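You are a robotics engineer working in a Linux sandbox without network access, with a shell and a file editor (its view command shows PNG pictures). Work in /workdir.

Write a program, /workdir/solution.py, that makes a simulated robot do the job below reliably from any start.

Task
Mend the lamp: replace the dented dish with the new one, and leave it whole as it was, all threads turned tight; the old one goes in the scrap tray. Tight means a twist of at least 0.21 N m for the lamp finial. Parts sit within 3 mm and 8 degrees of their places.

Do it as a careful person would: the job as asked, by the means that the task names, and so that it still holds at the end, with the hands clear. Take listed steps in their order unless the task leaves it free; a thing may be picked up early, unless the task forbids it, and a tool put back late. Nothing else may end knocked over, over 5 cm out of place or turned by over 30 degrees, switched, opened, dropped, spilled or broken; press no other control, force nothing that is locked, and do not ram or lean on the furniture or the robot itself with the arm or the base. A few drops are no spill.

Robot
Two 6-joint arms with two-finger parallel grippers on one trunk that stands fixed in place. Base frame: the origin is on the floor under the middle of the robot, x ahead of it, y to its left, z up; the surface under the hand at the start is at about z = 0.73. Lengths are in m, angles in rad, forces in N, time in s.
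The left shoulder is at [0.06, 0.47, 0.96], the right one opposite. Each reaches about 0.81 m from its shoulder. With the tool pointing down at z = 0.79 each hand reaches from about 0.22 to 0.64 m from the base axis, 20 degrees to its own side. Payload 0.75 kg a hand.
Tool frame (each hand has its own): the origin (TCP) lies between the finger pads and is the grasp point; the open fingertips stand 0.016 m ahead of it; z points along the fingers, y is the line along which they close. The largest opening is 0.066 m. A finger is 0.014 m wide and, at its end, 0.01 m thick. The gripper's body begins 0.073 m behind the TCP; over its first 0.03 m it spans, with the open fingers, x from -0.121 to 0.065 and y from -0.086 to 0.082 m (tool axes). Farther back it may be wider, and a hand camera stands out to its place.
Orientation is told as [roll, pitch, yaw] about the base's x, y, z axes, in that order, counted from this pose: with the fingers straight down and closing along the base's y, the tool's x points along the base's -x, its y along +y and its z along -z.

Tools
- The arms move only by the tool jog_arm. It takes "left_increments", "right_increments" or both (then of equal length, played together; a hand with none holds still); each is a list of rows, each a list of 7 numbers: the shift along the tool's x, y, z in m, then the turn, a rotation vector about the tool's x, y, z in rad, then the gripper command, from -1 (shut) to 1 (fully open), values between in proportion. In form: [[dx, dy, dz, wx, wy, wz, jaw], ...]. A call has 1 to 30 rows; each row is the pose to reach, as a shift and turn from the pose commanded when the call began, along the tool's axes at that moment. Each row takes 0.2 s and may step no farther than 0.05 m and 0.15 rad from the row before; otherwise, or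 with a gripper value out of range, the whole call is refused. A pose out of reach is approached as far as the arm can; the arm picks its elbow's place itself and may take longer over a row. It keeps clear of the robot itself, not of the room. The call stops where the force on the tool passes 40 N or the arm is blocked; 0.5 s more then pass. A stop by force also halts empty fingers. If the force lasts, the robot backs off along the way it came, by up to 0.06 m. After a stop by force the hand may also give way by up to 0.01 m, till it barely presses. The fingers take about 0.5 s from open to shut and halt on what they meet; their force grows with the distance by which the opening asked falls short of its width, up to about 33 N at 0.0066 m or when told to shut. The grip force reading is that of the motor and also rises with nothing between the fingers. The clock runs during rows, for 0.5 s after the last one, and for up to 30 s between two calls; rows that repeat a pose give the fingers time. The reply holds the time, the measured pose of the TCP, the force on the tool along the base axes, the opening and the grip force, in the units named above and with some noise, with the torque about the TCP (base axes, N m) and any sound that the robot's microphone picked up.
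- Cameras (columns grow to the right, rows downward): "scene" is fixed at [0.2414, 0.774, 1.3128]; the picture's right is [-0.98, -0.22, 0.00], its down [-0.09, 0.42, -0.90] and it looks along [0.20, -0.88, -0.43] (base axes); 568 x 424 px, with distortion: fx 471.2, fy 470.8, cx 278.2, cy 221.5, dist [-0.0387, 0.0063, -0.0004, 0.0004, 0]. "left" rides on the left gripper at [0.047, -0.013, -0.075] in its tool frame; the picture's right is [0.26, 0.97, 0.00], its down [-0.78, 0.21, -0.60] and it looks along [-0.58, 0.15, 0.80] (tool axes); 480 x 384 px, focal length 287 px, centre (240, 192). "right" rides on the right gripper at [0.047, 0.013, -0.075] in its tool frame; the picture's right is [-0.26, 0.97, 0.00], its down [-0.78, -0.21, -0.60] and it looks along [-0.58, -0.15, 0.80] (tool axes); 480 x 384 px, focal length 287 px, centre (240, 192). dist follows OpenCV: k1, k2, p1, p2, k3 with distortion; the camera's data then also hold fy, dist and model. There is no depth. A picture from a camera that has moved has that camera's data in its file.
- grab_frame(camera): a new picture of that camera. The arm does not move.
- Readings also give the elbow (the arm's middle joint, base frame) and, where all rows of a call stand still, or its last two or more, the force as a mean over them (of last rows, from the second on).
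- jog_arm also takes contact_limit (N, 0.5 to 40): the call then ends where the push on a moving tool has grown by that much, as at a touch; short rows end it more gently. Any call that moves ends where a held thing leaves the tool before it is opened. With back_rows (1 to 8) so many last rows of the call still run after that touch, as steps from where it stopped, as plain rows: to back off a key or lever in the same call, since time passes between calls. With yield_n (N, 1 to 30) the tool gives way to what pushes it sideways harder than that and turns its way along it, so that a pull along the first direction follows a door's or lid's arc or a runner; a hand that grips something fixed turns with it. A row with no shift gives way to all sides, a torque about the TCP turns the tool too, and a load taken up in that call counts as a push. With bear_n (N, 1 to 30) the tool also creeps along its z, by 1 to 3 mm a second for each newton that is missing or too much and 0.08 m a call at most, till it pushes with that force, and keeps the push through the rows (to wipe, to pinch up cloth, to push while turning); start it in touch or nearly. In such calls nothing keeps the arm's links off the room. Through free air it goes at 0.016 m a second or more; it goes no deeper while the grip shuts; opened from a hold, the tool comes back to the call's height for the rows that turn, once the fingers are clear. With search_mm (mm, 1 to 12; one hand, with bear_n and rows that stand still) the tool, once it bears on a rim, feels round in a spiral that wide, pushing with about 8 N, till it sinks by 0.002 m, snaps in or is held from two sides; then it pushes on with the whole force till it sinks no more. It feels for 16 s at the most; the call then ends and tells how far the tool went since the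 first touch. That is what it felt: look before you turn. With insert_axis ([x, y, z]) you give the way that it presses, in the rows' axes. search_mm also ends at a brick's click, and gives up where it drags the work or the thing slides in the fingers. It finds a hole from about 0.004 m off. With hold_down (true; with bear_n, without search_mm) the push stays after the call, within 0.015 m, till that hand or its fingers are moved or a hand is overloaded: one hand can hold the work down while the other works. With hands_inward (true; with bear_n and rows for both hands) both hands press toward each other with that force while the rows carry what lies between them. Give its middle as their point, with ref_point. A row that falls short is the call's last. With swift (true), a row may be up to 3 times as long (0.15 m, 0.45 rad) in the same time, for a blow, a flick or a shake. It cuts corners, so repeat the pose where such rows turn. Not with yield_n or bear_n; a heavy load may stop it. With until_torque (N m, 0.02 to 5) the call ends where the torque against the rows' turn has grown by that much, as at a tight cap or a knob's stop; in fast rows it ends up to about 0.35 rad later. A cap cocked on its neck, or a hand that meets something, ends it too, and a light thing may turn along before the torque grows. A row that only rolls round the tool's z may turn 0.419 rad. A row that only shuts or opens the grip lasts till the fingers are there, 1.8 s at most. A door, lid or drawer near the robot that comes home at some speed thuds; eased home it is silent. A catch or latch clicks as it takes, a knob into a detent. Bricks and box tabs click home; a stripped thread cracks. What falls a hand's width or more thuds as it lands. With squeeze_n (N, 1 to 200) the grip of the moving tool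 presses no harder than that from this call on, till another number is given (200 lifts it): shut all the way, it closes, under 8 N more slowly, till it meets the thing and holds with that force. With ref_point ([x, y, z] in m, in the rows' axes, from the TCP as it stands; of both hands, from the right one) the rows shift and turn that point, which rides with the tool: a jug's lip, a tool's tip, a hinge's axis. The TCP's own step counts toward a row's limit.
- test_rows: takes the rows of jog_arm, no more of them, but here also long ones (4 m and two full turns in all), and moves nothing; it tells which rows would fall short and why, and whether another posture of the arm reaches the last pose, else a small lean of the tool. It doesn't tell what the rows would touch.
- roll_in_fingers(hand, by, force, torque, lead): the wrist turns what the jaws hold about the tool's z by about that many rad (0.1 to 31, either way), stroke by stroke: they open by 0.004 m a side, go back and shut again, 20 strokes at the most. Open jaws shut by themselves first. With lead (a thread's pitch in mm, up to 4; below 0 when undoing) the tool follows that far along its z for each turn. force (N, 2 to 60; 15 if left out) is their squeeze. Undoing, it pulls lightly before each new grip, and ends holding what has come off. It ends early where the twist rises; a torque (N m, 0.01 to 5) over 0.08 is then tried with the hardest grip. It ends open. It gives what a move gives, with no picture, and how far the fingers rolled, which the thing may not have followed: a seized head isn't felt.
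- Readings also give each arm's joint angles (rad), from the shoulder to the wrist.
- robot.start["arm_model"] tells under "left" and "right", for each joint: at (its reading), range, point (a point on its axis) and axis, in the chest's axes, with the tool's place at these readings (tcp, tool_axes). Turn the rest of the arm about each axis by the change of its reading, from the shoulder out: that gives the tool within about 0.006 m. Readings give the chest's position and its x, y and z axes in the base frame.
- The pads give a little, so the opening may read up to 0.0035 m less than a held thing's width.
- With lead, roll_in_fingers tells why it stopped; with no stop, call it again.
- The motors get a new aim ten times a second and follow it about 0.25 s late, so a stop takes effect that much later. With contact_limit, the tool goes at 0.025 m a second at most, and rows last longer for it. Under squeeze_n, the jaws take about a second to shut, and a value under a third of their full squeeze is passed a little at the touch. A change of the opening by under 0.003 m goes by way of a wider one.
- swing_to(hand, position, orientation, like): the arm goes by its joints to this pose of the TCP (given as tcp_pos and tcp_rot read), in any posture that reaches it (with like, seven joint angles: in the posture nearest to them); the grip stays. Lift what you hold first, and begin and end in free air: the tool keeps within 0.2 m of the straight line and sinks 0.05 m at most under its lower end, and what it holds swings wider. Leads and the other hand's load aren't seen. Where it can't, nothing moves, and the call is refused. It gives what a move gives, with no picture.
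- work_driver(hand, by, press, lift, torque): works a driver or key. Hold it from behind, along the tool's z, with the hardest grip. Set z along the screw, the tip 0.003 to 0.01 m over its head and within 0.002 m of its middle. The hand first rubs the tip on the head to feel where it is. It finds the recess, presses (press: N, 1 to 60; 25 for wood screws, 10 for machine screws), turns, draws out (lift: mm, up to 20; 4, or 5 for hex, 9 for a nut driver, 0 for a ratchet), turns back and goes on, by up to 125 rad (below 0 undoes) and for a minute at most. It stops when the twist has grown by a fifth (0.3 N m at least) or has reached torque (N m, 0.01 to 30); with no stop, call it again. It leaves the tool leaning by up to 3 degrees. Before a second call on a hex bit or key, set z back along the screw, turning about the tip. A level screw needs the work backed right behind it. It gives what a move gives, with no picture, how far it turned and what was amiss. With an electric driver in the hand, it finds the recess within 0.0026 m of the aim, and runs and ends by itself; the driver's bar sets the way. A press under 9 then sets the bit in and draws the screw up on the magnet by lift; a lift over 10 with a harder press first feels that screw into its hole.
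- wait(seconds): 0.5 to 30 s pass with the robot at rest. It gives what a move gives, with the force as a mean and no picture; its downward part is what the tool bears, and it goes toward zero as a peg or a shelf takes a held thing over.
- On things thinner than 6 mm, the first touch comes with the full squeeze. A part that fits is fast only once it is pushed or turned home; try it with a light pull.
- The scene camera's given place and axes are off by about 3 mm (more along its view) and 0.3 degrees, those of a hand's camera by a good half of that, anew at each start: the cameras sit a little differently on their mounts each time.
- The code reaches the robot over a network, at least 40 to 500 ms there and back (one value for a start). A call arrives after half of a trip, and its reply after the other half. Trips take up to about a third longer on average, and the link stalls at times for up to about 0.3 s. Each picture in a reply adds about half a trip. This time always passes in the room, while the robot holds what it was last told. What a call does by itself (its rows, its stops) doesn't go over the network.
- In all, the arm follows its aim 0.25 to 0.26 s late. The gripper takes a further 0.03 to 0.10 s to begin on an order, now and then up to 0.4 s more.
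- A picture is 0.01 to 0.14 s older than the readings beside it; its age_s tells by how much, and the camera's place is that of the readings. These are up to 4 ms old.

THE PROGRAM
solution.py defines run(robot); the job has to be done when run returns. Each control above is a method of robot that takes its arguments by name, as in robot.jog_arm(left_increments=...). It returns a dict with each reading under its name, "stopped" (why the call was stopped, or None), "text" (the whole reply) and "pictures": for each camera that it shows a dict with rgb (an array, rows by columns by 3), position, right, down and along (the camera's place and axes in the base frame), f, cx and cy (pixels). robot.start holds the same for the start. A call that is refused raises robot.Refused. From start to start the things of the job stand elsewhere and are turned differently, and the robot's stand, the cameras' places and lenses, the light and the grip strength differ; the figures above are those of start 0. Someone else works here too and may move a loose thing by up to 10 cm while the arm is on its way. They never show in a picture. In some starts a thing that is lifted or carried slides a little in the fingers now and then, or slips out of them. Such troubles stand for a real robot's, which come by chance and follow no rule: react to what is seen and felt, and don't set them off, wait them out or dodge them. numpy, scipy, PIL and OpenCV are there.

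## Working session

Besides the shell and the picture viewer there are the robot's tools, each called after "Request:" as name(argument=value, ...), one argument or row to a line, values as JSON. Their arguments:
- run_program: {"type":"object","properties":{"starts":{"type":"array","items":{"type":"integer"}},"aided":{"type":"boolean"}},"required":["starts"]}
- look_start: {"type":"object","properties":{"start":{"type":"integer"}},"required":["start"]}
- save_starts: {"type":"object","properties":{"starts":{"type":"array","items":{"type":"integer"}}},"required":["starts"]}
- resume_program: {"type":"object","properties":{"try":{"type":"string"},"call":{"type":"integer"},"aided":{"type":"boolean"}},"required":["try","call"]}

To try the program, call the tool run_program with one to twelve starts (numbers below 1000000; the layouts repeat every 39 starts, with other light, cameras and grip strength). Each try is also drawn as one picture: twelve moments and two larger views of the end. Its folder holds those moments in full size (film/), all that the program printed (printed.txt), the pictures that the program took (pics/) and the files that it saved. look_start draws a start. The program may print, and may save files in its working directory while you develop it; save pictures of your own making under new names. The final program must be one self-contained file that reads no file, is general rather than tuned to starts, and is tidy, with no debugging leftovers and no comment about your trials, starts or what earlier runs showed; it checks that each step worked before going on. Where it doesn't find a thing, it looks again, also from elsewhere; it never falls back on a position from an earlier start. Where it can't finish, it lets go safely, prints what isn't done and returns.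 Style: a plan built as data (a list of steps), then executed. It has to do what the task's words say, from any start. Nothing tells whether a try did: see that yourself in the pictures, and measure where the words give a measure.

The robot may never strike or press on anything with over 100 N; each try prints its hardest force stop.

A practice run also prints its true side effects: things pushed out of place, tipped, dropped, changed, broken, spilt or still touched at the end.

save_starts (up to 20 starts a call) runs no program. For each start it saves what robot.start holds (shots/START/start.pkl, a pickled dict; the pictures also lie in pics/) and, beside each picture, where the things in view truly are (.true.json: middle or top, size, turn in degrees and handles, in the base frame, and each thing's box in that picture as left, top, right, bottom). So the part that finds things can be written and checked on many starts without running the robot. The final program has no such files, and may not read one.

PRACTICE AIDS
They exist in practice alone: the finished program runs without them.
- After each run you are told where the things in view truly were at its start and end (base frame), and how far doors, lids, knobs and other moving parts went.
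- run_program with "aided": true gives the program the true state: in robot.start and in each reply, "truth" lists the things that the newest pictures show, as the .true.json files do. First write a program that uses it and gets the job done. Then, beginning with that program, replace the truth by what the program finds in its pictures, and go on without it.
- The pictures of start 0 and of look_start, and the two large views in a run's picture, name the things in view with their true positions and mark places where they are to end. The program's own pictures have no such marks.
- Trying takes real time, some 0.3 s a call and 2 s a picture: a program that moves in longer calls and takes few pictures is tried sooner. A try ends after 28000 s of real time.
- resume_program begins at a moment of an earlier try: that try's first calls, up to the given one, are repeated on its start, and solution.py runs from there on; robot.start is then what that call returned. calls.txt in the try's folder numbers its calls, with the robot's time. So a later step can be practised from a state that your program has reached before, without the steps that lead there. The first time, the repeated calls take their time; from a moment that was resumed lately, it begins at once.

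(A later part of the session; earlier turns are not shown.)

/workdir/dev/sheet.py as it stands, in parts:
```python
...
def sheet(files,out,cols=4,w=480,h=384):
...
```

```bash
cd /workdir/dev/src; cat f_handle.py
```

```text
# ---------------------------------------------------------------- taking and placing a part

LEANS = np.arange(0, 0.95, 0.1)
LIGHT, CARRY, FIRM = 10, 20, 60     # squeeze, N


def grip_pose(part, base, heading, lean):
    """The hand's pose when it holds a part that stands at base."""
    pose = hand_pose(base.p + (PARTS[part].grip + 0.005 * np.sin(lean)) * UP, heading, lean)
    return pose + -PARTS[part].ahead * pose.z


class Handler(Bench):
    """An end of a part's way is given as (thing that it lies on or in, the part's pose there)."""

    def headroom(self, part, thing):
        """How far a part has to rise to be clear of its place."""
        return ROD_TIP + 0.008 - self.level(part) if thing == 'lamp' else 0.03

    def stand_off(self, arm, part, thing, grip):
        """The pose behind a grip from which the hand looks, and to which it draws back."""
        height = PARTS[part].height
        top = max(height, ROD_TIP - self.level(part)) if thing == 'lamp' else height + 0.04 * (thing == 'tray')
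        return arm.within_reach(grip + (PARTS[part].grip + PARTS[part].ahead - top - 0.045) * grip.z)

    def grip_costs(self, arm, part, end, lean, headings=HEADINGS):
        thing, base = end
        solids, grips = self.solids(thing), [grip_pose(part, base, heading, lean) for heading in headings]
        costs = sum(arm.strain([grip + rise * UP for grip in grips], solids, 0.015) for rise in (0, self.headroom(part, thing)))
        for k in np.flatnonzero(np.isfinite(costs)):
            costs[k] += 0.3 * arm.strain([self.stand_off(arm, part, thing, grips[k])], solids)[0]
        return costs

    def best_way(self, part, ends, arms, leans=LEANS):
        """A part keeps its lean in the fingers, so the arm and lean have to suit all ends of its way."""
        ways = [(arm, lean) for arm in arms for lean in leans]
        costs = [2 * lean + sum(self.grip_costs(arm, part, end, lean).min() for end in ends) for arm, lean in ways]
        return cheapest(ways, costs, f'carry the {part}')

    def carrier(self, part, end, arms, leans):
        """The arm that takes the part to this end. If none can, the part is first put within reach."""
        try:
            arm = self.best_way(part, [self.home(part), end], arms, leans)[0]
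        except Trouble:
            arm = self.best_way(part, [end], arms, leans)[0]
            giver = self.call(self.best_way(part, [self.home(part)], self.arms)[0])
            self.take(giver, part)
            self.park(giver, arm)
        return self.call(arm)

    def visit(self, arm, thing, viewpoint):
        """Goes to look at a thing, until it is where the viewpoint was chosen for."""
        arm.recall(thing)
        for _ in range(5):
            before = self.at[thing].p
            self.travel(arm, viewpoint())
            if not self.look(arm, thing):
                self.find(arm, thing)
            elif norm(self.at[thing].p - before) < 0.012:
                return
        raise Trouble(f'the {thing} could not be made out')

    def centre(self, arm, part, heading, lean):
        """With the open fingers round a part, looks once more and sets them exactly."""
        thing, before = self.home(part)
        if not self.look(arm, thing, near=True) or norm(self.home(part)[1].p - before.p) > 0.012:
            raise Trouble(f'the {part} is not between the fingers')
        arm.settle(grip_pose(part, self.home(part)[1], heading, lean),
                   (0.0005, 0.001, 0.002) if thing == 'lamp' and part == 'finial' else (0.001, 0.001, 0.0015))

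    def reach_for(self, arm, part, choose):
        """Brings the open fingers round a part; choose() gives the heading and lean for its present place."""
        thing, way = self.home(part)[0], []

        def viewpoint():
            way[:] = choose()
            return self.stand_off(arm, part, thing, grip_pose(part, self.home(part)[1], *way))

        self.visit(arm, thing, viewpoint)
        if PARTS[part].opening < OPEN:
            arm.open(PARTS[part].opening)
        arm.move(grip_pose(part, self.home(part)[1], *way))
        self.centre(arm, part, *way)

    def grasp(self, arm, part, squeeze):
        arm.shut(squeeze)
        return arm.holds(part)

    def lift(self, arm, part):
        """Raises the gripped part clear of its place, and makes sure that it came along."""
        thing, base = self.home(part)
        arm.load, arm.load_pose = part, arm.tool.inv @ base
        arm.load_pose.p[1] = 0.0
        if thing == 'lamp':
            self.yaws.setdefault(self.stack.pop(), base.yaw)
        else:
            del self.at[part]
        arm.move(arm.tool + (self.headroom(part, thing) + 0.012) * UP, pace=0.3)
        self.check_hold(arm)

    def take(self, arm, part, ends=(), leans=LEANS, turn=None):
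        """Picks a part up with a lean that suits these ends too; a dish at this turn from a spout."""
        def choose():
            lean = self.best_way(part, [self.home(part), *ends], [arm], leans)[1]
            headings = HEADINGS if turn is None else self.at[part].yaw + turn + SPOUTS * np.arange(5)
            return cheapest(headings, self.grip_costs(arm, part, self.home(part), lean, headings), f'take the {part}'), lean

        self.reach_for(arm, part, choose)
        if not self.grasp(arm, part, CARRY):
            raise Trouble(f'the fingers did not shut on the {part}')
        self.lift(arm, part)

    def check_hold(self, arm):
        """Finds how the part sits in the fingers. Returns the picture, with the hand and the part covered."""
        part = arm.load
        if arm.read('width') < 0.01:
            raise Dropped(f'the {part} slipped out of the fingers')
        picture = arm.picture(covered=False)
        if 'dish' in part:
            picture.cover_fingers(arm.read('width'))
        axes = np.kron(np.eye(2), arm.tool.R)
        same, slid = (picture.search(model_of(part), [arm.tool @ arm.load_pose], axes @ np.diag(spread) ** 2 @ axes.T)
                      for spread in ([0.0015, 0.0007, 0.0015, 0.015, 0.02, 0.02], [0.005, 0.0007, 0.005, 0.015, 0.18, 0.06]))
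        fit = slid if slid.score > same.score + 0.06 else same
        if fit.score < 0.3:
            raise Trouble(f'the {part} cannot be made out in the fingers')
        arm.load_pose = arm.tool.inv @ fit.pose
        arm.cover_hand(picture)
        return picture

    def holding(self, arm, place, yaw):
        """The hand's pose that has the held part upright at this place."""
        return upright(place, yaw) @ arm.load_pose.inv

    def put_costs(self, arm, place, yaws, ignore=None):
        solids = self.solids(ignore)
        return sum(arm.strain([self.holding(arm, place + rise * UP, yaw) for yaw in yaws], solids) for rise in (0, 0.08))

    def height_over(self, arm, place):
        return arm.tool(arm.load_pose.p)[2] - place[2]

    def let_go(self, arm, thing):
        """Opens the fingers and draws them back from the part."""
        part, arm.load = arm.load, None
        arm.open(PARTS[part].opening)
        arm.move(self.stand_off(arm, part, thing, arm.tool))
        if PARTS[part].opening < OPEN:
            arm.open()

    def lower(self, arm, place):
        """Lowers the held part until it rests, which has to be at about the height of this place."""
        for _ in range(2):
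            arm.press_down(3, max(self.height_over(arm, place), 0) + 0.014)
            if self.height_over(arm, place) < 0.004:
                break
        if abs(self.height_over(arm, place)) > 0.01:
            raise Trouble(f'the {arm.load} ends {self.height_over(arm, place):.3f} m above its place')

    def set_down(self, arm, place, yaw):
        """Stands the held part on what is below it, at about this place."""
        part = arm.load
        arm.settle(self.holding(arm, place + 0.014 * UP, yaw), 0.003)
        self.lower(arm, place)
        self.at[part] = upright(arm.tool(arm.load_pose.p), yaw)
        self.let_go(arm, part)
        if not self.look(arm, part, near=True):
            self.at.pop(part)
            raise Trouble(f'the {part} does not stand where it was put')

    def room(self, part):
        """For each cell of the board, how much of it would stay free round the part."""
        return cv2.distanceTransform(self.board * (1 - self.taken), cv2.DIST_L2, 5) * CELL - PATCH[part][0]

    def free_places(self, part, arms):
        """Places on the board for a part, within reach of these arms, the best first."""
        def short_of(space, least, ample):
            return np.where(space < least, np.inf, 25 * np.maximum(ample - space, 0))

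        costs = short_of(self.room(part), 0.015, 0.05) + 2 * norm((GRID - self.at['lamp'].p)[..., :2])
        for name, pose in self.at.items():
            away = np.linalg.norm((GRID - pose.p)[..., :2], 6 if name == 'tray' else 2, -1) - PATCH[name][0] - PATCH[part][0]
            costs += short_of(away, 0.025, 0.06 if name == 'tray' else 0.1 if name == 'lamp' else 0.08)
        if 'dish' not in part:
            for _, hand_over in islice(self.free_places('new dish', self.arms), 1):
                costs += 30 * np.maximum(0.15 - norm((GRID - hand_over)[..., :2]), 0)
        for arm in arms:
            costs += short_of(0.68 - norm((GRID - arm.shoulder)[..., :2]), 0, 0.12)
        for _ in range(25):
            cost, place = costs.min(), GRID.reshape(-1, 3)[costs.argmin()]
            if np.isfinite(cost):
                costs[norm(GRID - place) < 0.03] = np.inf
                yield cost, place + self.at['lamp'].p[2] * UP

    def park(self, arm, taker):
        """Stands the held part on a free place of the board that the taker reaches too."""
        part, yaws = arm.load, HEADINGS[::2]
        for _ in range(5):
            choices, costs = [], []
            for cost, place in self.free_places(part, {arm, taker}):
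                if cost < min(costs, default=np.inf):
                    choices += [(place, yaw) for yaw in yaws]
                    costs += list(cost + self.put_costs(arm, place, yaws))
            place, yaw = cheapest(choices, costs, f'put the {part} down')
            self.travel(arm, self.holding(arm, place + 0.08 * UP, yaw))
            bare, other = self.board_view(self.check_hold(arm))
            away = norm((GRID - place)[..., :2])
            self.taken = np.where(away < 0.12, np.maximum(self.taken, other) * (1 - bare), self.taken)
            if self.room(part).flat[away.argmin()] >= 0.015:
                return self.set_down(arm, place, yaw)
        raise Trouble(f'there is no room for the {part}')

    def rod_view(self, arm, pose):
        """The pose, shifted level so that the camera sees the rod between the picture's edge and the fingers."""
        to_rod = self.at['lamp'].p + (ROD_TIP - 0.06) * UP - pose(arm.mount.p)
        sight, ahead = pose.R @ [-0.16, 0, 1], np.cross(pose.R[:, 1], UP)
        return arm.within_reach(pose + ahead * ((to_rod - sight * to_rod[2] / sight[2]) @ ahead))

    def onto_rod(self, arm, yaws):
        """Brings the held part over the rod's tip, with the first of these yaws that suits the arm, and gets
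        the rod into its bore. The hand first stands a little aside, where its camera sees the rod."""
        part = arm.load
        arm.recall('lamp')

        def tip():
            return self.at['lamp'].p + ROD_TIP * UP

        def over(gap, yaw):
            return self.holding(arm, tip() + gap * UP, yaw)

        costs = arm.strain([over(0.004, yaw) for yaw in yaws], self.solids('lamp')) + 0.2 * np.arange(len(yaws))
        yaw = cheapest(yaws, costs, f'bring the {part} over the rod')
        for attempt in range(3):
            if attempt:
                arm.move(arm.tool + 0.02 * UP)
            self.travel(arm, arm.within_reach(over(0.028, yaw)) if 'dish' in part else self.rod_view(arm, over(0.028, yaw)))
            picture = self.check_hold(arm)
            if 'dish' not in part and not self.look(arm, 'lamp', picture, near=True):
                raise Trouble('the lamp is not under the hand')
            arm.move(over(0.014, yaw))
            arm.settle(over(0.005, yaw), (0.001, 0.001, 0.002))
            arm.press_down(3, 0.01)
            if self.height_over(arm, tip()) > -0.005:
                arm.press_down(3, 0.008, search_mm=3 if part == 'finial' else 5)
            if self.height_over(arm, tip()) < -0.005 or part == 'finial':
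                return yaw
        raise Trouble(f'the {part} does not go onto the rod')

    def is_seated(self, arm, part):
        """Whether a new picture shows the lamp with this part on top or without it. The stack follows."""
        picture, fits = arm.picture(), []
        below = [name for name in self.stack if name != part]
        for self.stack in (below, below + [part]):
            fits.append(self.fit(picture, 'lamp', self.at['lamp'], [0.006, 0.006, 0.004], 0.025, any_yaw='dish' in part))
        seated = bool(fits[1].merit > fits[0].merit)
        self.stack = below + [part] * seated
        if fits[seated].score > SURE:
            self.accept(arm, picture, 'lamp', fits[seated])
        return seated

    def free_hand(self, arm):
        """Takes the hand out of where a step broke off: straight up with a part, backward without."""
        if arm.load and arm.read('width') > 0.01:
            rise = BOARD + ROD_TIP + 0.03 - arm.tool(arm.load_pose.p)[2]
            arm.move(arm.tool + np.clip(rise, 0.01, 0.12) * UP, pace=0.3)
            return
        arm.load = None
        arm.open(min(OPEN, arm.read('width') + 0.026))
        if arm.tool.p[2] < BOARD + 0.29:
            arm.move(arm.tool + -0.075 * arm.tool.z)
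        arm.open()

    def locate(self, part):
        """Finds a part that has gone astray: back on the lamp, or standing on the board."""
        arm, seat = self.call(self.nearest(self.at['lamp'].p)), ('lamp', self.seat(part))
        lean = self.best_way(part, [seat], [arm])[1]
        heading = cheapest(HEADINGS, self.grip_costs(arm, part, seat, lean), 'look at the lamp')
        arm.recall('lamp')
        self.travel(arm, self.stand_off(arm, part, 'lamp', grip_pose(part, seat[1], heading, lean)))
        fits_next = abs(PARTS[part].seat - PARTS[self.stack[-1]].seat - PARTS[self.stack[-1]].height) < MM
        if not (fits_next and self.is_seated(arm, part)):
            self.find(arm, part)

    def empty_hands(self):
        for arm in self.arms:
            self.free_hand(arm)
        for arm in self.arms:
            if arm.load:
                self.park(arm, arm)

    def recover(self):
        """After a failed step: leaves the hands empty and clear, and every part at a known place."""
        self.empty_hands()
        if all(name in self.at for name in ('lamp', 'tray')):
            for part in PARTS:
                if part not in self.stack and part not in self.at:
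                    self.locate(part)
```

```bash
cd /workdir/dev/src; cat g_steps.py
```

```text
# ---------------------------------------------------------------- the steps of the job

# Twist as read, N m: where the finial meets its seat, and where it is nearly as tight as asked.
SNUG, STIFF = 0.12, 0.19
NUDGE = 0.08          # a step in tightening


class Job(Handler):
    def __init__(self, robot):
        super().__init__(robot)
        self.spouts = 0.0       # which way the dented dish pointed
        self.lean = 0.0         # of the hand that turns the finial

    def turner(self):
        return self.call(self.nearest(self.at['lamp'].p))

    @property
    def sweep(self):
        """Half of a stroke. An upright hand rolls; a leaning one has to swing round the lamp."""
        return 0.8 if self.lean else 2.75

    def outward(self, arm):
        return arm.heading_to(self.at['lamp'].p)

    def swung(self, arm):
        """How far the hand is turned from the middle of a stroke."""
        return wrap(bearing(arm.tool.R[:, 1]) - TURN / 4 - self.outward(arm))

    def choose_lean(self, arm, least=0.0, spare=0.022):
        """The hand leans no more than it takes to have some stretch to spare all through a stroke."""
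        base = self.at['lamp'] + (ROD_TIP + 0.006) * UP
        for self.lean in [lean for lean in (0.0, *np.arange(0.12, 0.8, 0.04)) if lean >= least]:
            headings = self.outward(arm) + self.sweep * np.array([-1, 0, 1])
            if all(arm.reaches(grip_pose('finial', base, heading, self.lean), spare) for heading in headings):
                return self.lean
        raise Trouble('the finial is out of reach')

    def swing(self, arm, by, **options):
        """Turns the hand about the lamp's axis, anticlockwise from above. Returns why it stopped."""
        if not self.lean:
            return arm.roll(-by, **options)
        start, axis = arm.tool, self.at['lamp'].p
        angles = np.linspace(0, by, int(abs(by) / 0.08) + 2)[1:]
        return arm.follow([arm.solve(start.turned(rot(angle * UP), axis))[0] for angle in angles], **options)

    def round_finial(self, arm):
        self.reach_for(arm, 'finial', lambda: (self.outward(arm), self.choose_lean(arm)))

    def regrip(self, arm, start, squeeze):
        """Swings the open fingers toward this start of a stroke and grips the finial there.
        Returns how far the foot has turned since the last look."""
        self.choose_lean(arm, self.lean, 0.012)
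        yaw, start = self.at['lamp'].yaw, np.clip(start, -self.sweep, self.sweep)
        self.swing(arm, start - self.swung(arm))
        for _ in range(3):
            self.centre(arm, 'finial', self.outward(arm) + start, self.lean)
            if self.grasp(arm, 'finial', squeeze):
                spun = wrap(self.at['lamp'].yaw - yaw, SPOUTS)
                self.undone -= spun * bool(self.undone)
                return spun
            arm.open()
        raise Trouble('the fingers get no hold on the finial')

    def unscrew(self, arm):
        """Unscrews the finial, stroke by stroke, and lifts it off with a grip too light to lift the lamp."""
        self.round_finial(arm)
        for press in (8, 12, 16) * (not self.undone):
            self.regrip(arm, -np.pi, FIRM)
            arm.press_down(press, 0.01)
            self.swing(arm, 1.2, **arm.pressing(press))
            self.undone = 1.2 * (arm.twist() > -STIFF)
            arm.open()
            if self.undone:
                break
        if not self.undone:
            raise Trouble('the finial does not come loose')
        goal = max(THREAD + 1.2, self.undone + TURN / 2)
        while True:
            self.regrip(arm, -np.pi, CARRY)
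            strokes = max(np.ceil((goal - self.undone) / (2 * self.sweep)), 1)
            by = (goal - self.undone) / strokes
            self.undone += by
            self.swing(arm, by, **arm.pressing(3) if self.undone < THREAD - 1.5 else {})
            if strokes == 1:
                break
            arm.open()
        arm.shut(LIGHT)
        self.lift(arm, 'finial')
        if not arm.holds('finial'):
            arm.load = None
            raise Trouble('the finial is still on its thread')
        arm.shut(CARRY)

    def set_aside(self, part):
        """Takes the top part off the lamp and stands it on the board."""
        if part in self.stack:
            arm = self.turner()
            self.unscrew(arm) if part == 'finial' else self.take(arm, part)
            self.park(arm, arm)

    def in_tray(self, part):
        return part in self.at and np.abs(self.at['tray'].inv(self.at[part].p)).max() < 0.025

    def scrap(self, part):
        """Takes the top part off the lamp and lays it in the tray."""
        if part in self.stack:
            self.spouts = self.at['lamp'].yaw
        arm = self.carrier(part, ('tray', self.at['tray']), self.arms, LEANS)
        self.visit(arm, 'tray', lambda: self.overlook(arm, 'tray'))
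        if self.in_tray(part):
            return
        self.take(arm, part, [('tray', self.at['tray'])])
        arm.recall('tray')
        place = self.at['tray'].p + 0.004 * UP
        yaw = cheapest(HEADINGS, self.put_costs(arm, place, HEADINGS, 'tray'), 'reach the tray')
        self.travel(arm, self.holding(arm, place + 0.08 * UP, yaw))
        self.check_hold(arm)
        self.set_down(arm, place, yaw)
        self.visit(arm, 'tray', lambda: self.overlook(arm, 'tray'))
        if not self.look(arm, part) or not self.in_tray(part):
            raise Trouble(f'the {part} does not lie in the tray')

    def fetch_dish(self, arm, part):
        """Takes the dish so that its spouts can point as the old ones did. The dish will hide the lamp,
        so the hand first looks at the rod from where it will hold the dish."""
        way = []

        def viewpoint():
            costs = [2 * lean + self.grip_costs(arm, part, ('lamp', self.seat(part)), lean, self.spouts + HEADINGS)
                     + np.tile(self.grip_costs(arm, part, self.home(part), lean, self.at[part].yaw + HEADINGS)
                               .reshape(5, -1).min(0), 5) for lean in LEANS]
            way[:] = cheapest([(self.spouts + turn, lean) for lean in LEANS for turn in HEADINGS], np.ravel(costs),
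                              f'bring the {part} to the lamp')
            return self.rod_view(arm, grip_pose(part, self.at['lamp'] + (ROD_TIP + 0.04) * UP, *way))

        self.visit(arm, 'lamp', viewpoint)
        arm.move(self.rod_view(arm, grip_pose(part, self.at['lamp'] + (ROD_TIP + 0.004) * UP, *way)))
        self.look(arm, 'lamp', near=True)
        self.take(arm, part, leans=way[1:], turn=way[0] - self.spouts)

    def points_right(self):
        return abs(wrap(self.at['lamp'].yaw - self.spouts, SPOUTS)) < 0.12

    def fit_on(self, part):
        """Takes a part from the board and slides it down the rod."""
        dish = 'dish' in part
        if part in self.stack and (not dish or self.points_right()):
            return
        self.set_aside(part)
        end = 'lamp', self.seat(part)
        arm = self.carrier(part, end, self.arms, LEANS[:6])
        self.fetch_dish(arm, part) if dish else self.take(arm, part, [end])
        turns = np.array(sorted(wrap(HEADINGS), key=abs))
        yaw = self.onto_rod(arm, self.spouts + turns[np.abs(wrap(turns, SPOUTS)) < 0.01] if dish else self.yaws[part] + turns)
        arm.move(arm.tool + min(0.006 - self.height_over(arm, self.seat(part).p), 0) * UP, pace=0.3)
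        self.lower(arm, self.seat(part).p)
        if dish:
            self.at['lamp'] = upright(self.at['lamp'].p, yaw)
        self.let_go(arm, 'lamp')
        if not self.is_seated(arm, part) or dish and not self.points_right():
            raise Trouble(f'the {part} does not sit in its place')

    def screw_on(self):
        """Sets the finial on the rod and turns it down until it is snug."""
        arm = self.turner()
        if 'finial' in self.stack:
            self.round_finial(arm)
            self.regrip(arm, np.pi, CARRY)
        else:
            arm.recall('lamp')
            leans = [self.choose_lean(arm)]
            self.take(self.carrier('finial', ('lamp', self.seat('finial')), [arm], leans), 'finial', leans=leans)
            turn = (arm.tool @ arm.load_pose).yaw - self.swung(arm)
            self.onto_rod(arm, np.array([turn + self.sweep]))
            if abs(arm.lean - self.lean) > 0.07:
                raise Trouble('the finial has slid in the fingers')
            self.stack.append('finial')
            arm.load, self.undone = None, THREAD
        while self.undone > -2 * TURN:
            before = self.swung(arm)
            stopped = self.swing(arm, -self.sweep - before, until_torque=SNUG, **arm.pressing(3))
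            self.undone += self.swung(arm) - before
            snug = self.undone < TURN and (stopped or arm.twist() > 1.3 * SNUG)
            arm.open()
            if snug:
                self.undone = 0.0
                arm.move(self.stand_off(arm, 'finial', 'lamp', arm.tool))
                return
            self.regrip(arm, np.pi, CARRY)
        raise Trouble('the finial turns without coming to its seat')

    def tighten(self):
        """Turns the finial on in small steps, pressing so that the foot stays, until it has gone so far
        against a stiff twist that the pads slip, which they do at well over the twist asked."""
        arm = self.turner()
        self.round_finial(arm)
        self.regrip(arm, 0.6, FIRM)
        gone, press = 0.0, 8
        for _ in range(10):
            arm.press_down(press, 0.01)
            stiff = []
            while len(stiff) < 15 and sum(stiff) < 6:
                arm.nudge(-NUDGE, self.at['lamp'].p, **arm.pressing(press))
                stiff.append(arm.twist() > STIFF)
            arm.open()
            spun = abs(self.regrip(arm, 0.6, FIRM))
            gone = gone * any(stiff) + NUDGE * sum(stiff) - spun
            press = min(press + 4 * (spun > 0.15), 16)
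            if gone > 0.7:
                arm.open()
                arm.move(self.stand_off(arm, 'finial', 'lamp', arm.tool))
                return
        raise Trouble('the finial does not get tight')

    def withdraw(self):
        for arm in self.arms:
            self.go_to(arm, REST)


PLAN = [
    ('find the lamp, the new dish and the tray', Job.survey),
    ('unscrew the finial', Job.set_aside, 'finial'),
    ('take off the collar', Job.set_aside, 'collar'),
    ('take off the short stem', Job.set_aside, 'short stem'),
    ('lay the dented dish in the tray', Job.scrap, 'dented dish'),
    ('put on the new dish', Job.fit_on, 'new dish'),
    ('put on the short stem', Job.fit_on, 'short stem'),
    ('put on the collar', Job.fit_on, 'collar'),
    ('screw on the finial', Job.screw_on),
    ('tighten the finial', Job.tighten),
    ('take the hands away', Job.withdraw),
]
TRIES = 5


def attempt(robot, name, *actions):
    """Runs the actions in turn. Tells whether they all worked."""
    try:
        for action in actions:
            action()
    except (Trouble, robot.Refused) as trouble:
        print(f'Could not {name}: {trouble}')
        return False
    return True


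def run(robot):
    job = Job(robot)
    for number, (name, step, *arguments) in enumerate(PLAN):
        action = partial(step, job, *arguments)
        if not any(attempt(robot, name, *[job.recover] * bool(k), action) for k in range(TRIES)):
            attempt(robot, 'let go', job.empty_hands, job.withdraw)
            print('Not done: ' + '; '.join(name for name, *_ in PLAN[number:]))
            return
    print('The lamp is mended.')
```

```bash
cd /workdir/dev; cat harness.py; echo ------; cat exp3.py; echo -----; cat sum.py; echo ----; cat ed.py; cat mock.py
```

```text
"""dev only: logs replies, pictures and fits"""
import sys,os,pickle,time,traceback; sys.path.insert(0,'/workdir/dev')
import numpy as np,cv2
np.set_printoptions(precision=1,suppress=True,linewidth=200)
LOG=[];T={};S={'n':0,'t':0,'pic':0}
OUT=[]
def say(*a):
    if not OUT: OUT.append(open('dev.txt','a'))
    print('%3d %5.0f'%(S['n'],S['t']),*a,flush=True,file=OUT[0])
class Spy:
    def __init__(s,robot): s._r=robot;s.start=robot.start;s.Refused=robot.Refused;s.note(robot.start)
    def note(s,r):
        S['t']=r.get('time_s',S['t'])
        for t in r.get('truth',[]):
            if 'centre' in t:
                o=T.get(t['name'])
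                if o and t['name'] in('lamp foot','scrap tray') and np.linalg.norm(np.subtract(o['centre'],t['centre']))>.01: say('TRUTH MOVED',t['name'],o['centre'],t['centre'])
                T[t['name']]=t
    def __getattr__(s,k):
        f=getattr(s._r,k)
        def g(**kw):
            r=f(**kw);S['n']+=1;s.note(r)
            LOG.append((S['n'],k,kw,{a:b for a,b in r.items() if a!='pictures'}))
            if k=='grab_frame': S['pic']=S['n']
            if r.get('stopped'): say('STOP',r['stopped'][:110])
            ex=[l for l in r['text'].split('\n') if not l.startswith(('stops so far','left_','right_','chest','time_s','left joints','right joints','taken','stopped','truth','head pan'))]
            if ex and k!='grab_frame': say('TEXT',str(ex)[:200])
            return r
        return g
FITS=[]
def draw(P,model,pose,txt=''):
    im=P.rgb[:,:,::-1].copy();im[P.free==0]=im[P.free==0]//2+np.array([50,0,0],'u1')
    F=P.outline(model,pose,4.0)
    if len(F):
        _,uv,_=P.lines(F,pose)
        for u in uv[np.abs(uv).max(1)<1000]: cv2.circle(im,tuple(np.round(u*8).astype(int)),4,(0,255,0),-1,cv2.LINE_AA,3)
    cv2.putText(im,txt,(3,378),0,.5,(0,255,255),1);return im
def install(sol):
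    os.makedirs('fits',exist_ok=True)
    orig=sol.Picture.search
    def label(model):
        return '+'.join(next((n for n,v in sol.SHAPES.items() if any(x is sh for x in v)),'fingers')[:6] for sh,_ in model if not isinstance(sh,sol.Bowl)).replace(' ','')
    def search(P,model,priors,spread,*a,**k):
        t=time.time();fit=orig(P,model,priors,spread,*a,**k);lab=label(model)
        desc=[(next(((n,i) for n,v in sol.SHAPES.items() for i,x in enumerate(v) if x is sh),None),lv) for sh,lv in model]
        FITS.append(dict(pic=S['pic'],model=desc,tool=(P.tool.p,P.tool.R),camera=(P.camera.p,P.camera.R),priors=[(p.p,p.R) for p in priors],spread=spread,fit=(fit.pose.p,fit.pose.R,fit.score,fit.count),free=cv2.imencode('.png',P.free)[1],truth=dict(T)))
        if fit.score>.3: cv2.imwrite('fits/%03d_%03d_%s.jpg'%(S['pic'],len(FITS),lab),draw(P,model,fit.pose,'%d %s %.2f %d'%(S['pic'],lab,fit.score,fit.count)))
        if fit.score>.4 or len(priors)==1: say('  fit',lab,'%.2f'%fit.score,fit.count,'d',(fit.pose.p-priors[0].p)*1000,np.degrees(sol.rotvec(fit.pose.R@priors[0].R.T)),'%.1fs'%(time.time()-t))
        return fit
    sol.Picture.search=search
    acc=sol.Job.accept
    N={'lamp':('lamp foot',.1015),'tray':('scrap tray',.012),'new dish':('dish',.02),'dented dish':('dented dish',.02),'short stem':('short stem',.018),'collar':('lotus collar',.009),'finial':('lamp finial',.026)}
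    def accept(job,arm,picture,name,fit):
        acc(job,arm,picture,name,fit);t=T.get(N[name][0])
        say(' seen',arm.side[0],name,(job.at[name].p*1000).round(1),'err',(job.at[name].p+[0,0,N[name][1]]-t['centre'])*1000 if t else None,'E',np.degrees(sol.rotvec(arm.true_turn)))
    sol.Job.accept=accept
def finish(job=None):
    pickle.dump((LOG,FITS),open('log.pkl','wb'))
    if job is not None: cv2.imwrite('bare.png',(job.board*(255-128*job.taken)).astype('u1')[::-1,::-1])

def save_state(job):
    os.makedirs('state',exist_ok=True)
    keep=[(a,a.robot,a.reply) for a in job.arms]
    for a in job.arms: a.robot=None;a.reply={k:v for k,v in a.reply.items() if k!='pictures'}
    pickle.dump(job,open('state/%03d.pkl'%S['n'],'wb'))
    for a,r,rep in keep: a.robot=r;a.reply=rep
def load_state(path,robot):
    job=pickle.load(open(path,'rb'))
    for a in job.arms: a.robot=robot
    return job
------
import sys,traceback; sys.path.insert(0,'/workdir/dev')
import harness as H, sol
from sol import *
def run(robot):
    H.install(sol); robot=H.Spy(robot); job=Job(robot)
    P=lambda *a:H.say('X',*a)
    def st(tag):
        ok=job.look(arm,'lamp',job.check_hold(arm),near=True)
        m=(arm.tool(arm.load_pose.p)-job.at['lamp'].p-ROD_TIP*UP)*1000
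        f,g,c=H.T['lamp foot'],H.T['lamp finial'],H.T['lotus collar']
        t=np.subtract(g['centre'],c['centre'])*1000-[0,0,42]
        return '%s%s see %s true %s t%d/%.0f |'%(tag,'' if ok else '!',m,t.round().astype(int),g.get('tilt'),np.degrees(np.arccos((arm.tool@arm.load_pose).z[2])))
    try:
        job.survey();arm=job.turner();job.unscrew(arm)
        rng=np.random.default_rng(int(job.at['lamp'].p[0]*1e5))
        for k,r in enumerate([0,1.5,3,0,2,4,0]):
            if k: arm.move(arm.tool+.014*UP,pace=.3)
            yaw=(arm.tool@arm.load_pose).yaw-job.swung(arm)+(job.sweep if k>2 else .8)
            def over(gap): return job.holding(arm,job.at['lamp'].p+(ROD_TIP+gap)*UP,yaw)
            if k in (0,3,6):
                arm.move(arm.tool+.012*UP)
                job.travel(arm,job.rod_view(arm,over(.028)))
                job.look(arm,'lamp',job.check_hold(arm),near=True)
            a=rng.uniform(0,TURN);d=r*np.array([np.cos(a),np.sin(a),0])*MM
            arm.move(over(.012)+d);arm.settle(over(.004)+d,(.0007,.0007,.002))
            L=[st('above')]
            arm.settle(over(.004)+d,(.0007,.0007,.002));p=arm.tool.p
            arm.press_down(3,.022);L+=['drift',(arm.tool.p-p)*1000,st('press')]
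            P('offset',d[:2]*1000,*L)
    except Exception: traceback.print_exc(file=sys.stdout)
    H.finish(job)
-----
"""summary of runs: prints, stops, end truth"""
import sys,pickle,re,numpy as np
for d in sys.argv[1:]:
    try: LOG,FITS=pickle.load(open(d+'/log.pkl','rb'))
    except Exception as e: print(d,e);continue
    T0,T={},{}
    for n,k,kw,r in LOG:
        for t in r.get('truth',[]):
            if 'centre' in t: T0.setdefault(t['name'],t);T[t['name']]=t
    f0,f=T0.get('lamp foot'),T.get('lamp foot')
    print('==',d,'calls',len(LOG),'t %.0f'%LOG[-1][3].get('time_s',0),'walk',(np.subtract(f['centre'],f0['centre'])*1000).round()[:2] if f else '',f and f['yaw']-f0['yaw'])
    for l in open(d+'/dev.txt'):
        if 'PRINT' in l and 'is mended' not in l or 'STOP' in l and 'torque grew' not in l or 'TEXT' in l and 'sound' in l or 'MOVED' in l: print('   ',l.rstrip()[:170])
    s=open(d+'/printed.txt').read()
    if 'Traceback' in s: print(s[s.index('Traceback'):][-900:])
----
def sub(p,*pairs):
    p='/workdir/dev/src/'+p;s=open(p).read()
    for a,b in pairs:
        if isinstance(a,tuple):
            i=s.index(a[0]);j=s.index(a[1],i) if a[1] else len(s);s=s[:i]+b+s[j:]
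        else:
            assert s.count(a)==1,(p,a,s.count(a));s=s.replace(a,b)
    open(p,'w').write(s)
import sys,pickle,time,traceback; sys.path.insert(0,'/workdir/dev')
import numpy as np,sol
from sol import *
from reach import truth
np.set_printoptions(precision=2,suppress=True,linewidth=200)
class Fake:
    class Refused(Exception): pass
    def __init__(s,n):
        s.start=pickle.load(open(f'shots/{n}/start.pkl','rb'));s.r={k:v for k,v in s.start.items() if k.startswith(('left_','right_'))};s.r['stopped']=None;s.t=0;s.n=0;s.pics=0;s.mingap=1
    def jog_arm(s,**kw):
        side='left' if 'left_increments' in kw else 'right';rows=np.array(kw[side+'_increments']);assert 1<=len(rows)<=30
        prev=Pose()
        for w in rows:
            P=Pose(w[:3],rot(w[3:6]));d=prev.inv@P;prev=P
            assert norm(d.p)<=.05 and norm(rotvec(d.R))<=(.419 if not w[:5].any() else .15),(d.p,rotvec(d.R))
        T=Pose(s.r[side+'_tcp_pos'],euler('xyz',s.r[side+'_tcp_rot'])@FINGERS_DOWN)@P
        arm=getattr(s.job,side);job=s.job
        if 'bear_n' in kw and arm.load:
            b=T(arm.load_pose.p);floor=job.seat(arm.load).p[2] if norm((b-job.at['lamp'].p)[:2])<.01 else .745
            if arm.load=='finial' and floor>.8: floor=.947
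            T=T+(-min(b[2]-floor,.0032*len(rows)+.008)*UP)
        s.r=dict(s.r);s.r[side+'_tcp_pos']=T.p;s.r[side+'_tcp_rot']=Rotation.from_matrix(T.R@FINGERS_DOWN).as_euler('xyz')
        if rows[-1,6]>-1: s.r[side+'_width']=(rows[-1,6]+1)/2*OPEN
        s.r[side+'_wrist_torque']=-T.z*(.4 if job.undone<=0 else 0)
        s.t+=.2*len(rows)+1;s.n+=1;return s.r
    def wait(s,seconds): return s.r
Arm.aim_for=lambda s,q:q
def picture(s,**k): s.robot.pics+=1
Arm.picture=picture
def look(s,arm,name,picture=None,near=False):
    if picture is None: arm.picture()
    return True
Bench.look=look
def grasp(s,arm,part,sq): arm.shut(sq);arm.robot.r[arm.side+'_width']=PARTS[part].width;return True
Handler.grasp=grasp
Handler.check_hold=lambda s,arm:arm.picture() or 1
Handler.is_seated=lambda s,a,p:s.stack.append(p) or True
Bench.board_view=lambda s,p:(s.board,0*s.board)
def survey(s):
    T=s.T
    s.at={'lamp':upright([*T['lamp foot']['centre'][:2],.745],np.radians(T['lamp foot']['yaw']-18)),'tray':upright([*T['scrap tray']['centre'][:2],.745]),'new dish':upright([*T['dish']['centre'][:2],.745],np.radians(T['dish']['yaw']-18))}
    s.board=np.uint8((np.abs(GRID[...,:2]-T['red work board']['centre'][:2])<[.175,.36]).all(-1))
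    for a in s.arms: a.move(a.tool+max(1.1-a.tool.p[2],.005)*UP)
    for a in sorted(s.arms,key=lambda a:abs(a.tool.p[1])):
        if abs(a.tool.p[1])<.17: s.go_to(a,OVERVIEWS[0])
    for v in OVERVIEWS[:2]:
        for a in s.arms: s.go_to(a,v)
lift=Handler.lift
sd=Handler.set_down
def sd2(s,arm,place,yaw):
    s.notes.append('[%.2f %.2f gap %d]'%(*place[:2],1000*min(norm((place-p.p)[:2])-PATCH[n][0]-PATCH[arm.load][0] for n,p in s.at.items())));sd(s,arm,place,yaw)
Handler.set_down=sd2
def lift2(s,arm,part):
    s.notes.append('%s:%s%.2f'%(part[:3],arm.side[0],np.arccos(min(1,-arm.tool.z[2]))));lift(s,arm,part)
Handler.lift=lift2
if __name__=='__main__':
  for n in map(int,sys.argv[1:]):
    r=Fake(n);job=r.job=Job(r);job.T=truth(n);job.notes=[];t=time.time()
    try:
        survey(job)
        for _,step,*a in PLAN[1:]: step(job,*a)
        print(n,'ok t=%d calls=%d pics=%d cpu=%d'%(r.t,r.n,r.pics,time.time()-t),*job.notes,flush=True)
    except Trouble as e: print(n,'FAIL',step.__name__,a,e,*job.notes,{k:v.p[:2] for k,v in job.at.items()},flush=True)
    except KeyError as e: print(n,'no truth',e)
```

```bash
cd /workdir; ls runs | tail -20; cat dev/sheet.py; ls shots/0 shots/0/pics; python dev/sheet.py 3 shots/0/pics/000_scene.png shots/5/pics/000_scene.png shots/9/pics/000_scene.png shots/16/pics/000_scene.png shots/22/pics/000_scene.png shots/30/pics/000_scene.png
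```

```text
025_start49
025_start52
025_start53
025_start54
025_start59
025_start62
025_start74
026_start48
027_start41
027_start48
027_start49
027_start53
027_start59
027_start62
028_start16
028_start41
028_start48
028_start49
028_start59
028_start62
import sys,glob,cv2,numpy as np,os
def sheet(files,out,cols=4,w=480,h=384):
    ims=[]
    for f in files:
        im=cv2.imread(f) if isinstance(f,str) else f
        im=cv2.resize(im,(w,h),interpolation=cv2.INTER_AREA if im.shape[1]>w else cv2.INTER_CUBIC)
        if isinstance(f,str): cv2.putText(im,os.path.basename(f)[:-4],(3,14),0,0.5,(0,255,255),1)
        ims.append(im)
    while len(ims)%cols: ims.append(ims[0]*0)
    cv2.imwrite(out,np.vstack([np.hstack(ims[i:i+cols]) for i in range(0,len(ims),cols)]))
if __name__=='__main__':
    fs=[f for f in sys.argv[2:] if '/000_' not in f]
    sheet(fs,'/workdir/dev/s.png',int(sys.argv[1]))
shots/0:
pics
start.pkl

shots/0/pics:
000_left.json
000_left.png
000_left.true.json
000_right.json
000_right.png
000_right.true.json
000_scene.json
000_scene.png
000_scene.true.jsonTraceback (most recent call last):
  File "/workdir/dev/sheet.py", line 13, in <module>
    sheet(fs,'/workdir/dev/s.png',int(sys.argv[1]))
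    ~~~~~^^^^^^^^^^^^^^^^^^^^^^^^^^^^^^^^^^^^^^^^^^
  File "/workdir/dev/sheet.py", line 10, in sheet
    cv2.imwrite(out,np.vstack([np.hstack(ims[i:i+cols]) for i in range(0,len(ims),cols)]))
                    ~~~~~~~~~^^^^^^^^^^^^^^^^^^^^^^^^^^^^^^^^^^^^^^^^^^^^^^^^^^^^^^^^^^^^
    return _nx.concatenate(arrs, 0, dtype=dtype, casting=casting)
           ~~~~~~~~~~~~~~~^^^^^^^^^^^^^^^^^^^^^^^^^^^^^^^^^^^^^^^
ValueError: need at least one array to concatenate
```

View /workdir/dev/s.png

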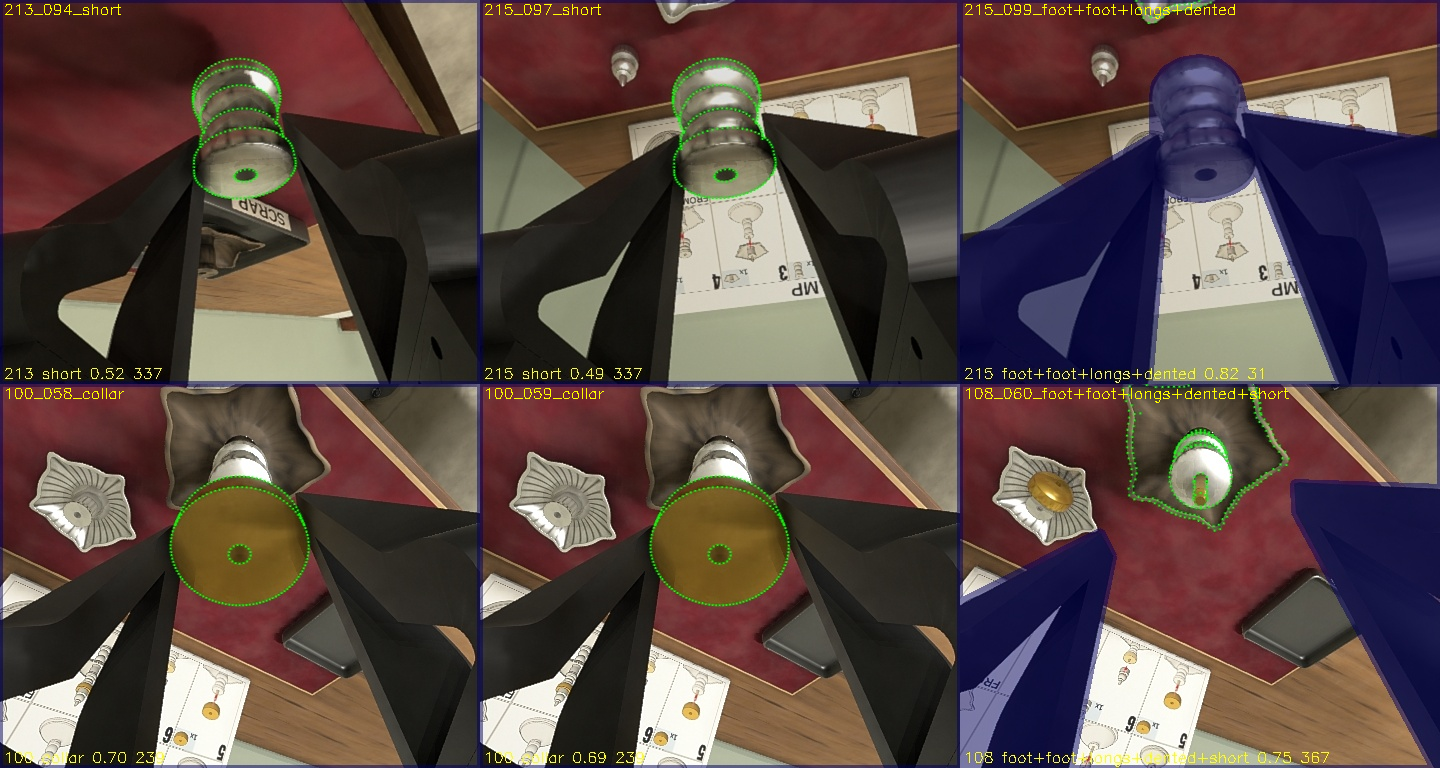

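```bash
cd /workdir; python -c "
import sys;sys.path.insert(0,'dev')
from sheet import sheet
sheet(['shots/%d/pics/000_scene.png'%n for n in (0,5,9,16,22,30)],'dev/s.png',3,568,424)"; cat shots/5/pics/000_scene.true.json | head -c 3000
```

```text
{"time_s": 0.0, "things": [{"name": "lamp foot", "centre": [0.332, -0.145, 0.847], "size": [0.116, 0.116, 0.204], "yaw": -130.0, "tilt": 0, "foot_top_z": [0.745, 0.948], "box": [246, 287, 305, 322]}, {"name": "long stem", "centre": [0.332, -0.145, 0.818], "size": [0.03, 0.03, 0.058], "yaw": -130.0, "tilt": 0, "foot_top_z": [0.789, 0.847], "box": [267, 263, 283, 291]}, {"name": "dish", "centre": [0.431, -0.344, 0.765], "size": [0.104, 0.099, 0.04], "yaw": -108.0, "tilt": 0, "foot_top_z": [0.745, 0.785], "box": [289, 242, 320, 263]}, {"name": "short stem", "centre": [0.332, -0.145, 0.905], "size": [0.03, 0.03, 0.036], "yaw": -130.0, "tilt": 0, "foot_top_z": [0.887, 0.923], "box": [266, 223, 283, 244]}, {"name": "lotus collar", "centre": [0.332, -0.145, 0.932], "size": [0.043, 0.043, 0.018], "yaw": -130.0, "tilt": 0, "foot_top_z": [0.923, 0.941], "box": [263, 211, 286, 226]}, {"name": "lamp finial", "centre": [0.332, -0.145, 0.967], "size": [0.029, 0.029, 0.052], "yaw": -130.0, "tilt": 0, "foot_top_z": [0.941, 0.993], "box": [266, 187, 282, 216]}, {"name": "dented dish", "centre": [0.332, -0.145, 0.867], "size": [0.104, 0.099, 0.04], "yaw": -130.0, "tilt": 0, "foot_top_z": [0.847, 0.887], "box": [246, 239, 306, 265]}, {"name": "scrap tray", "top": [0.406, 0.085, 0.749], "size": [0.144, 0.144], "yaw": -89.0}, {"name": "scrap tray", "centre": [0.406, 0.085, 0.757], "size": [0.15, 0.15, 0.024], "yaw": -89.0, "tilt": 0, "foot_top_z": [0.745, 0.769], "box": [95, 304, 216, 382]}, {"name": "red work board", "centre": [0.395, -0.19, 0.737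], "size": [0.74, 0.37, 0.015], "yaw": -89.0, "tilt": 0, "foot_top_z": [0.73, 0.745], "box": [57, 222, 402, 418]}, {"name": "leaflet", "centre": [0.707, -0.17, 0.863], "size": [0.42, 0.193, 0.265], "yaw": -88.0, "tilt": 0, "foot_top_z": [0.73, 0.995], "box": [69, 140, 252, 304]}]}
```

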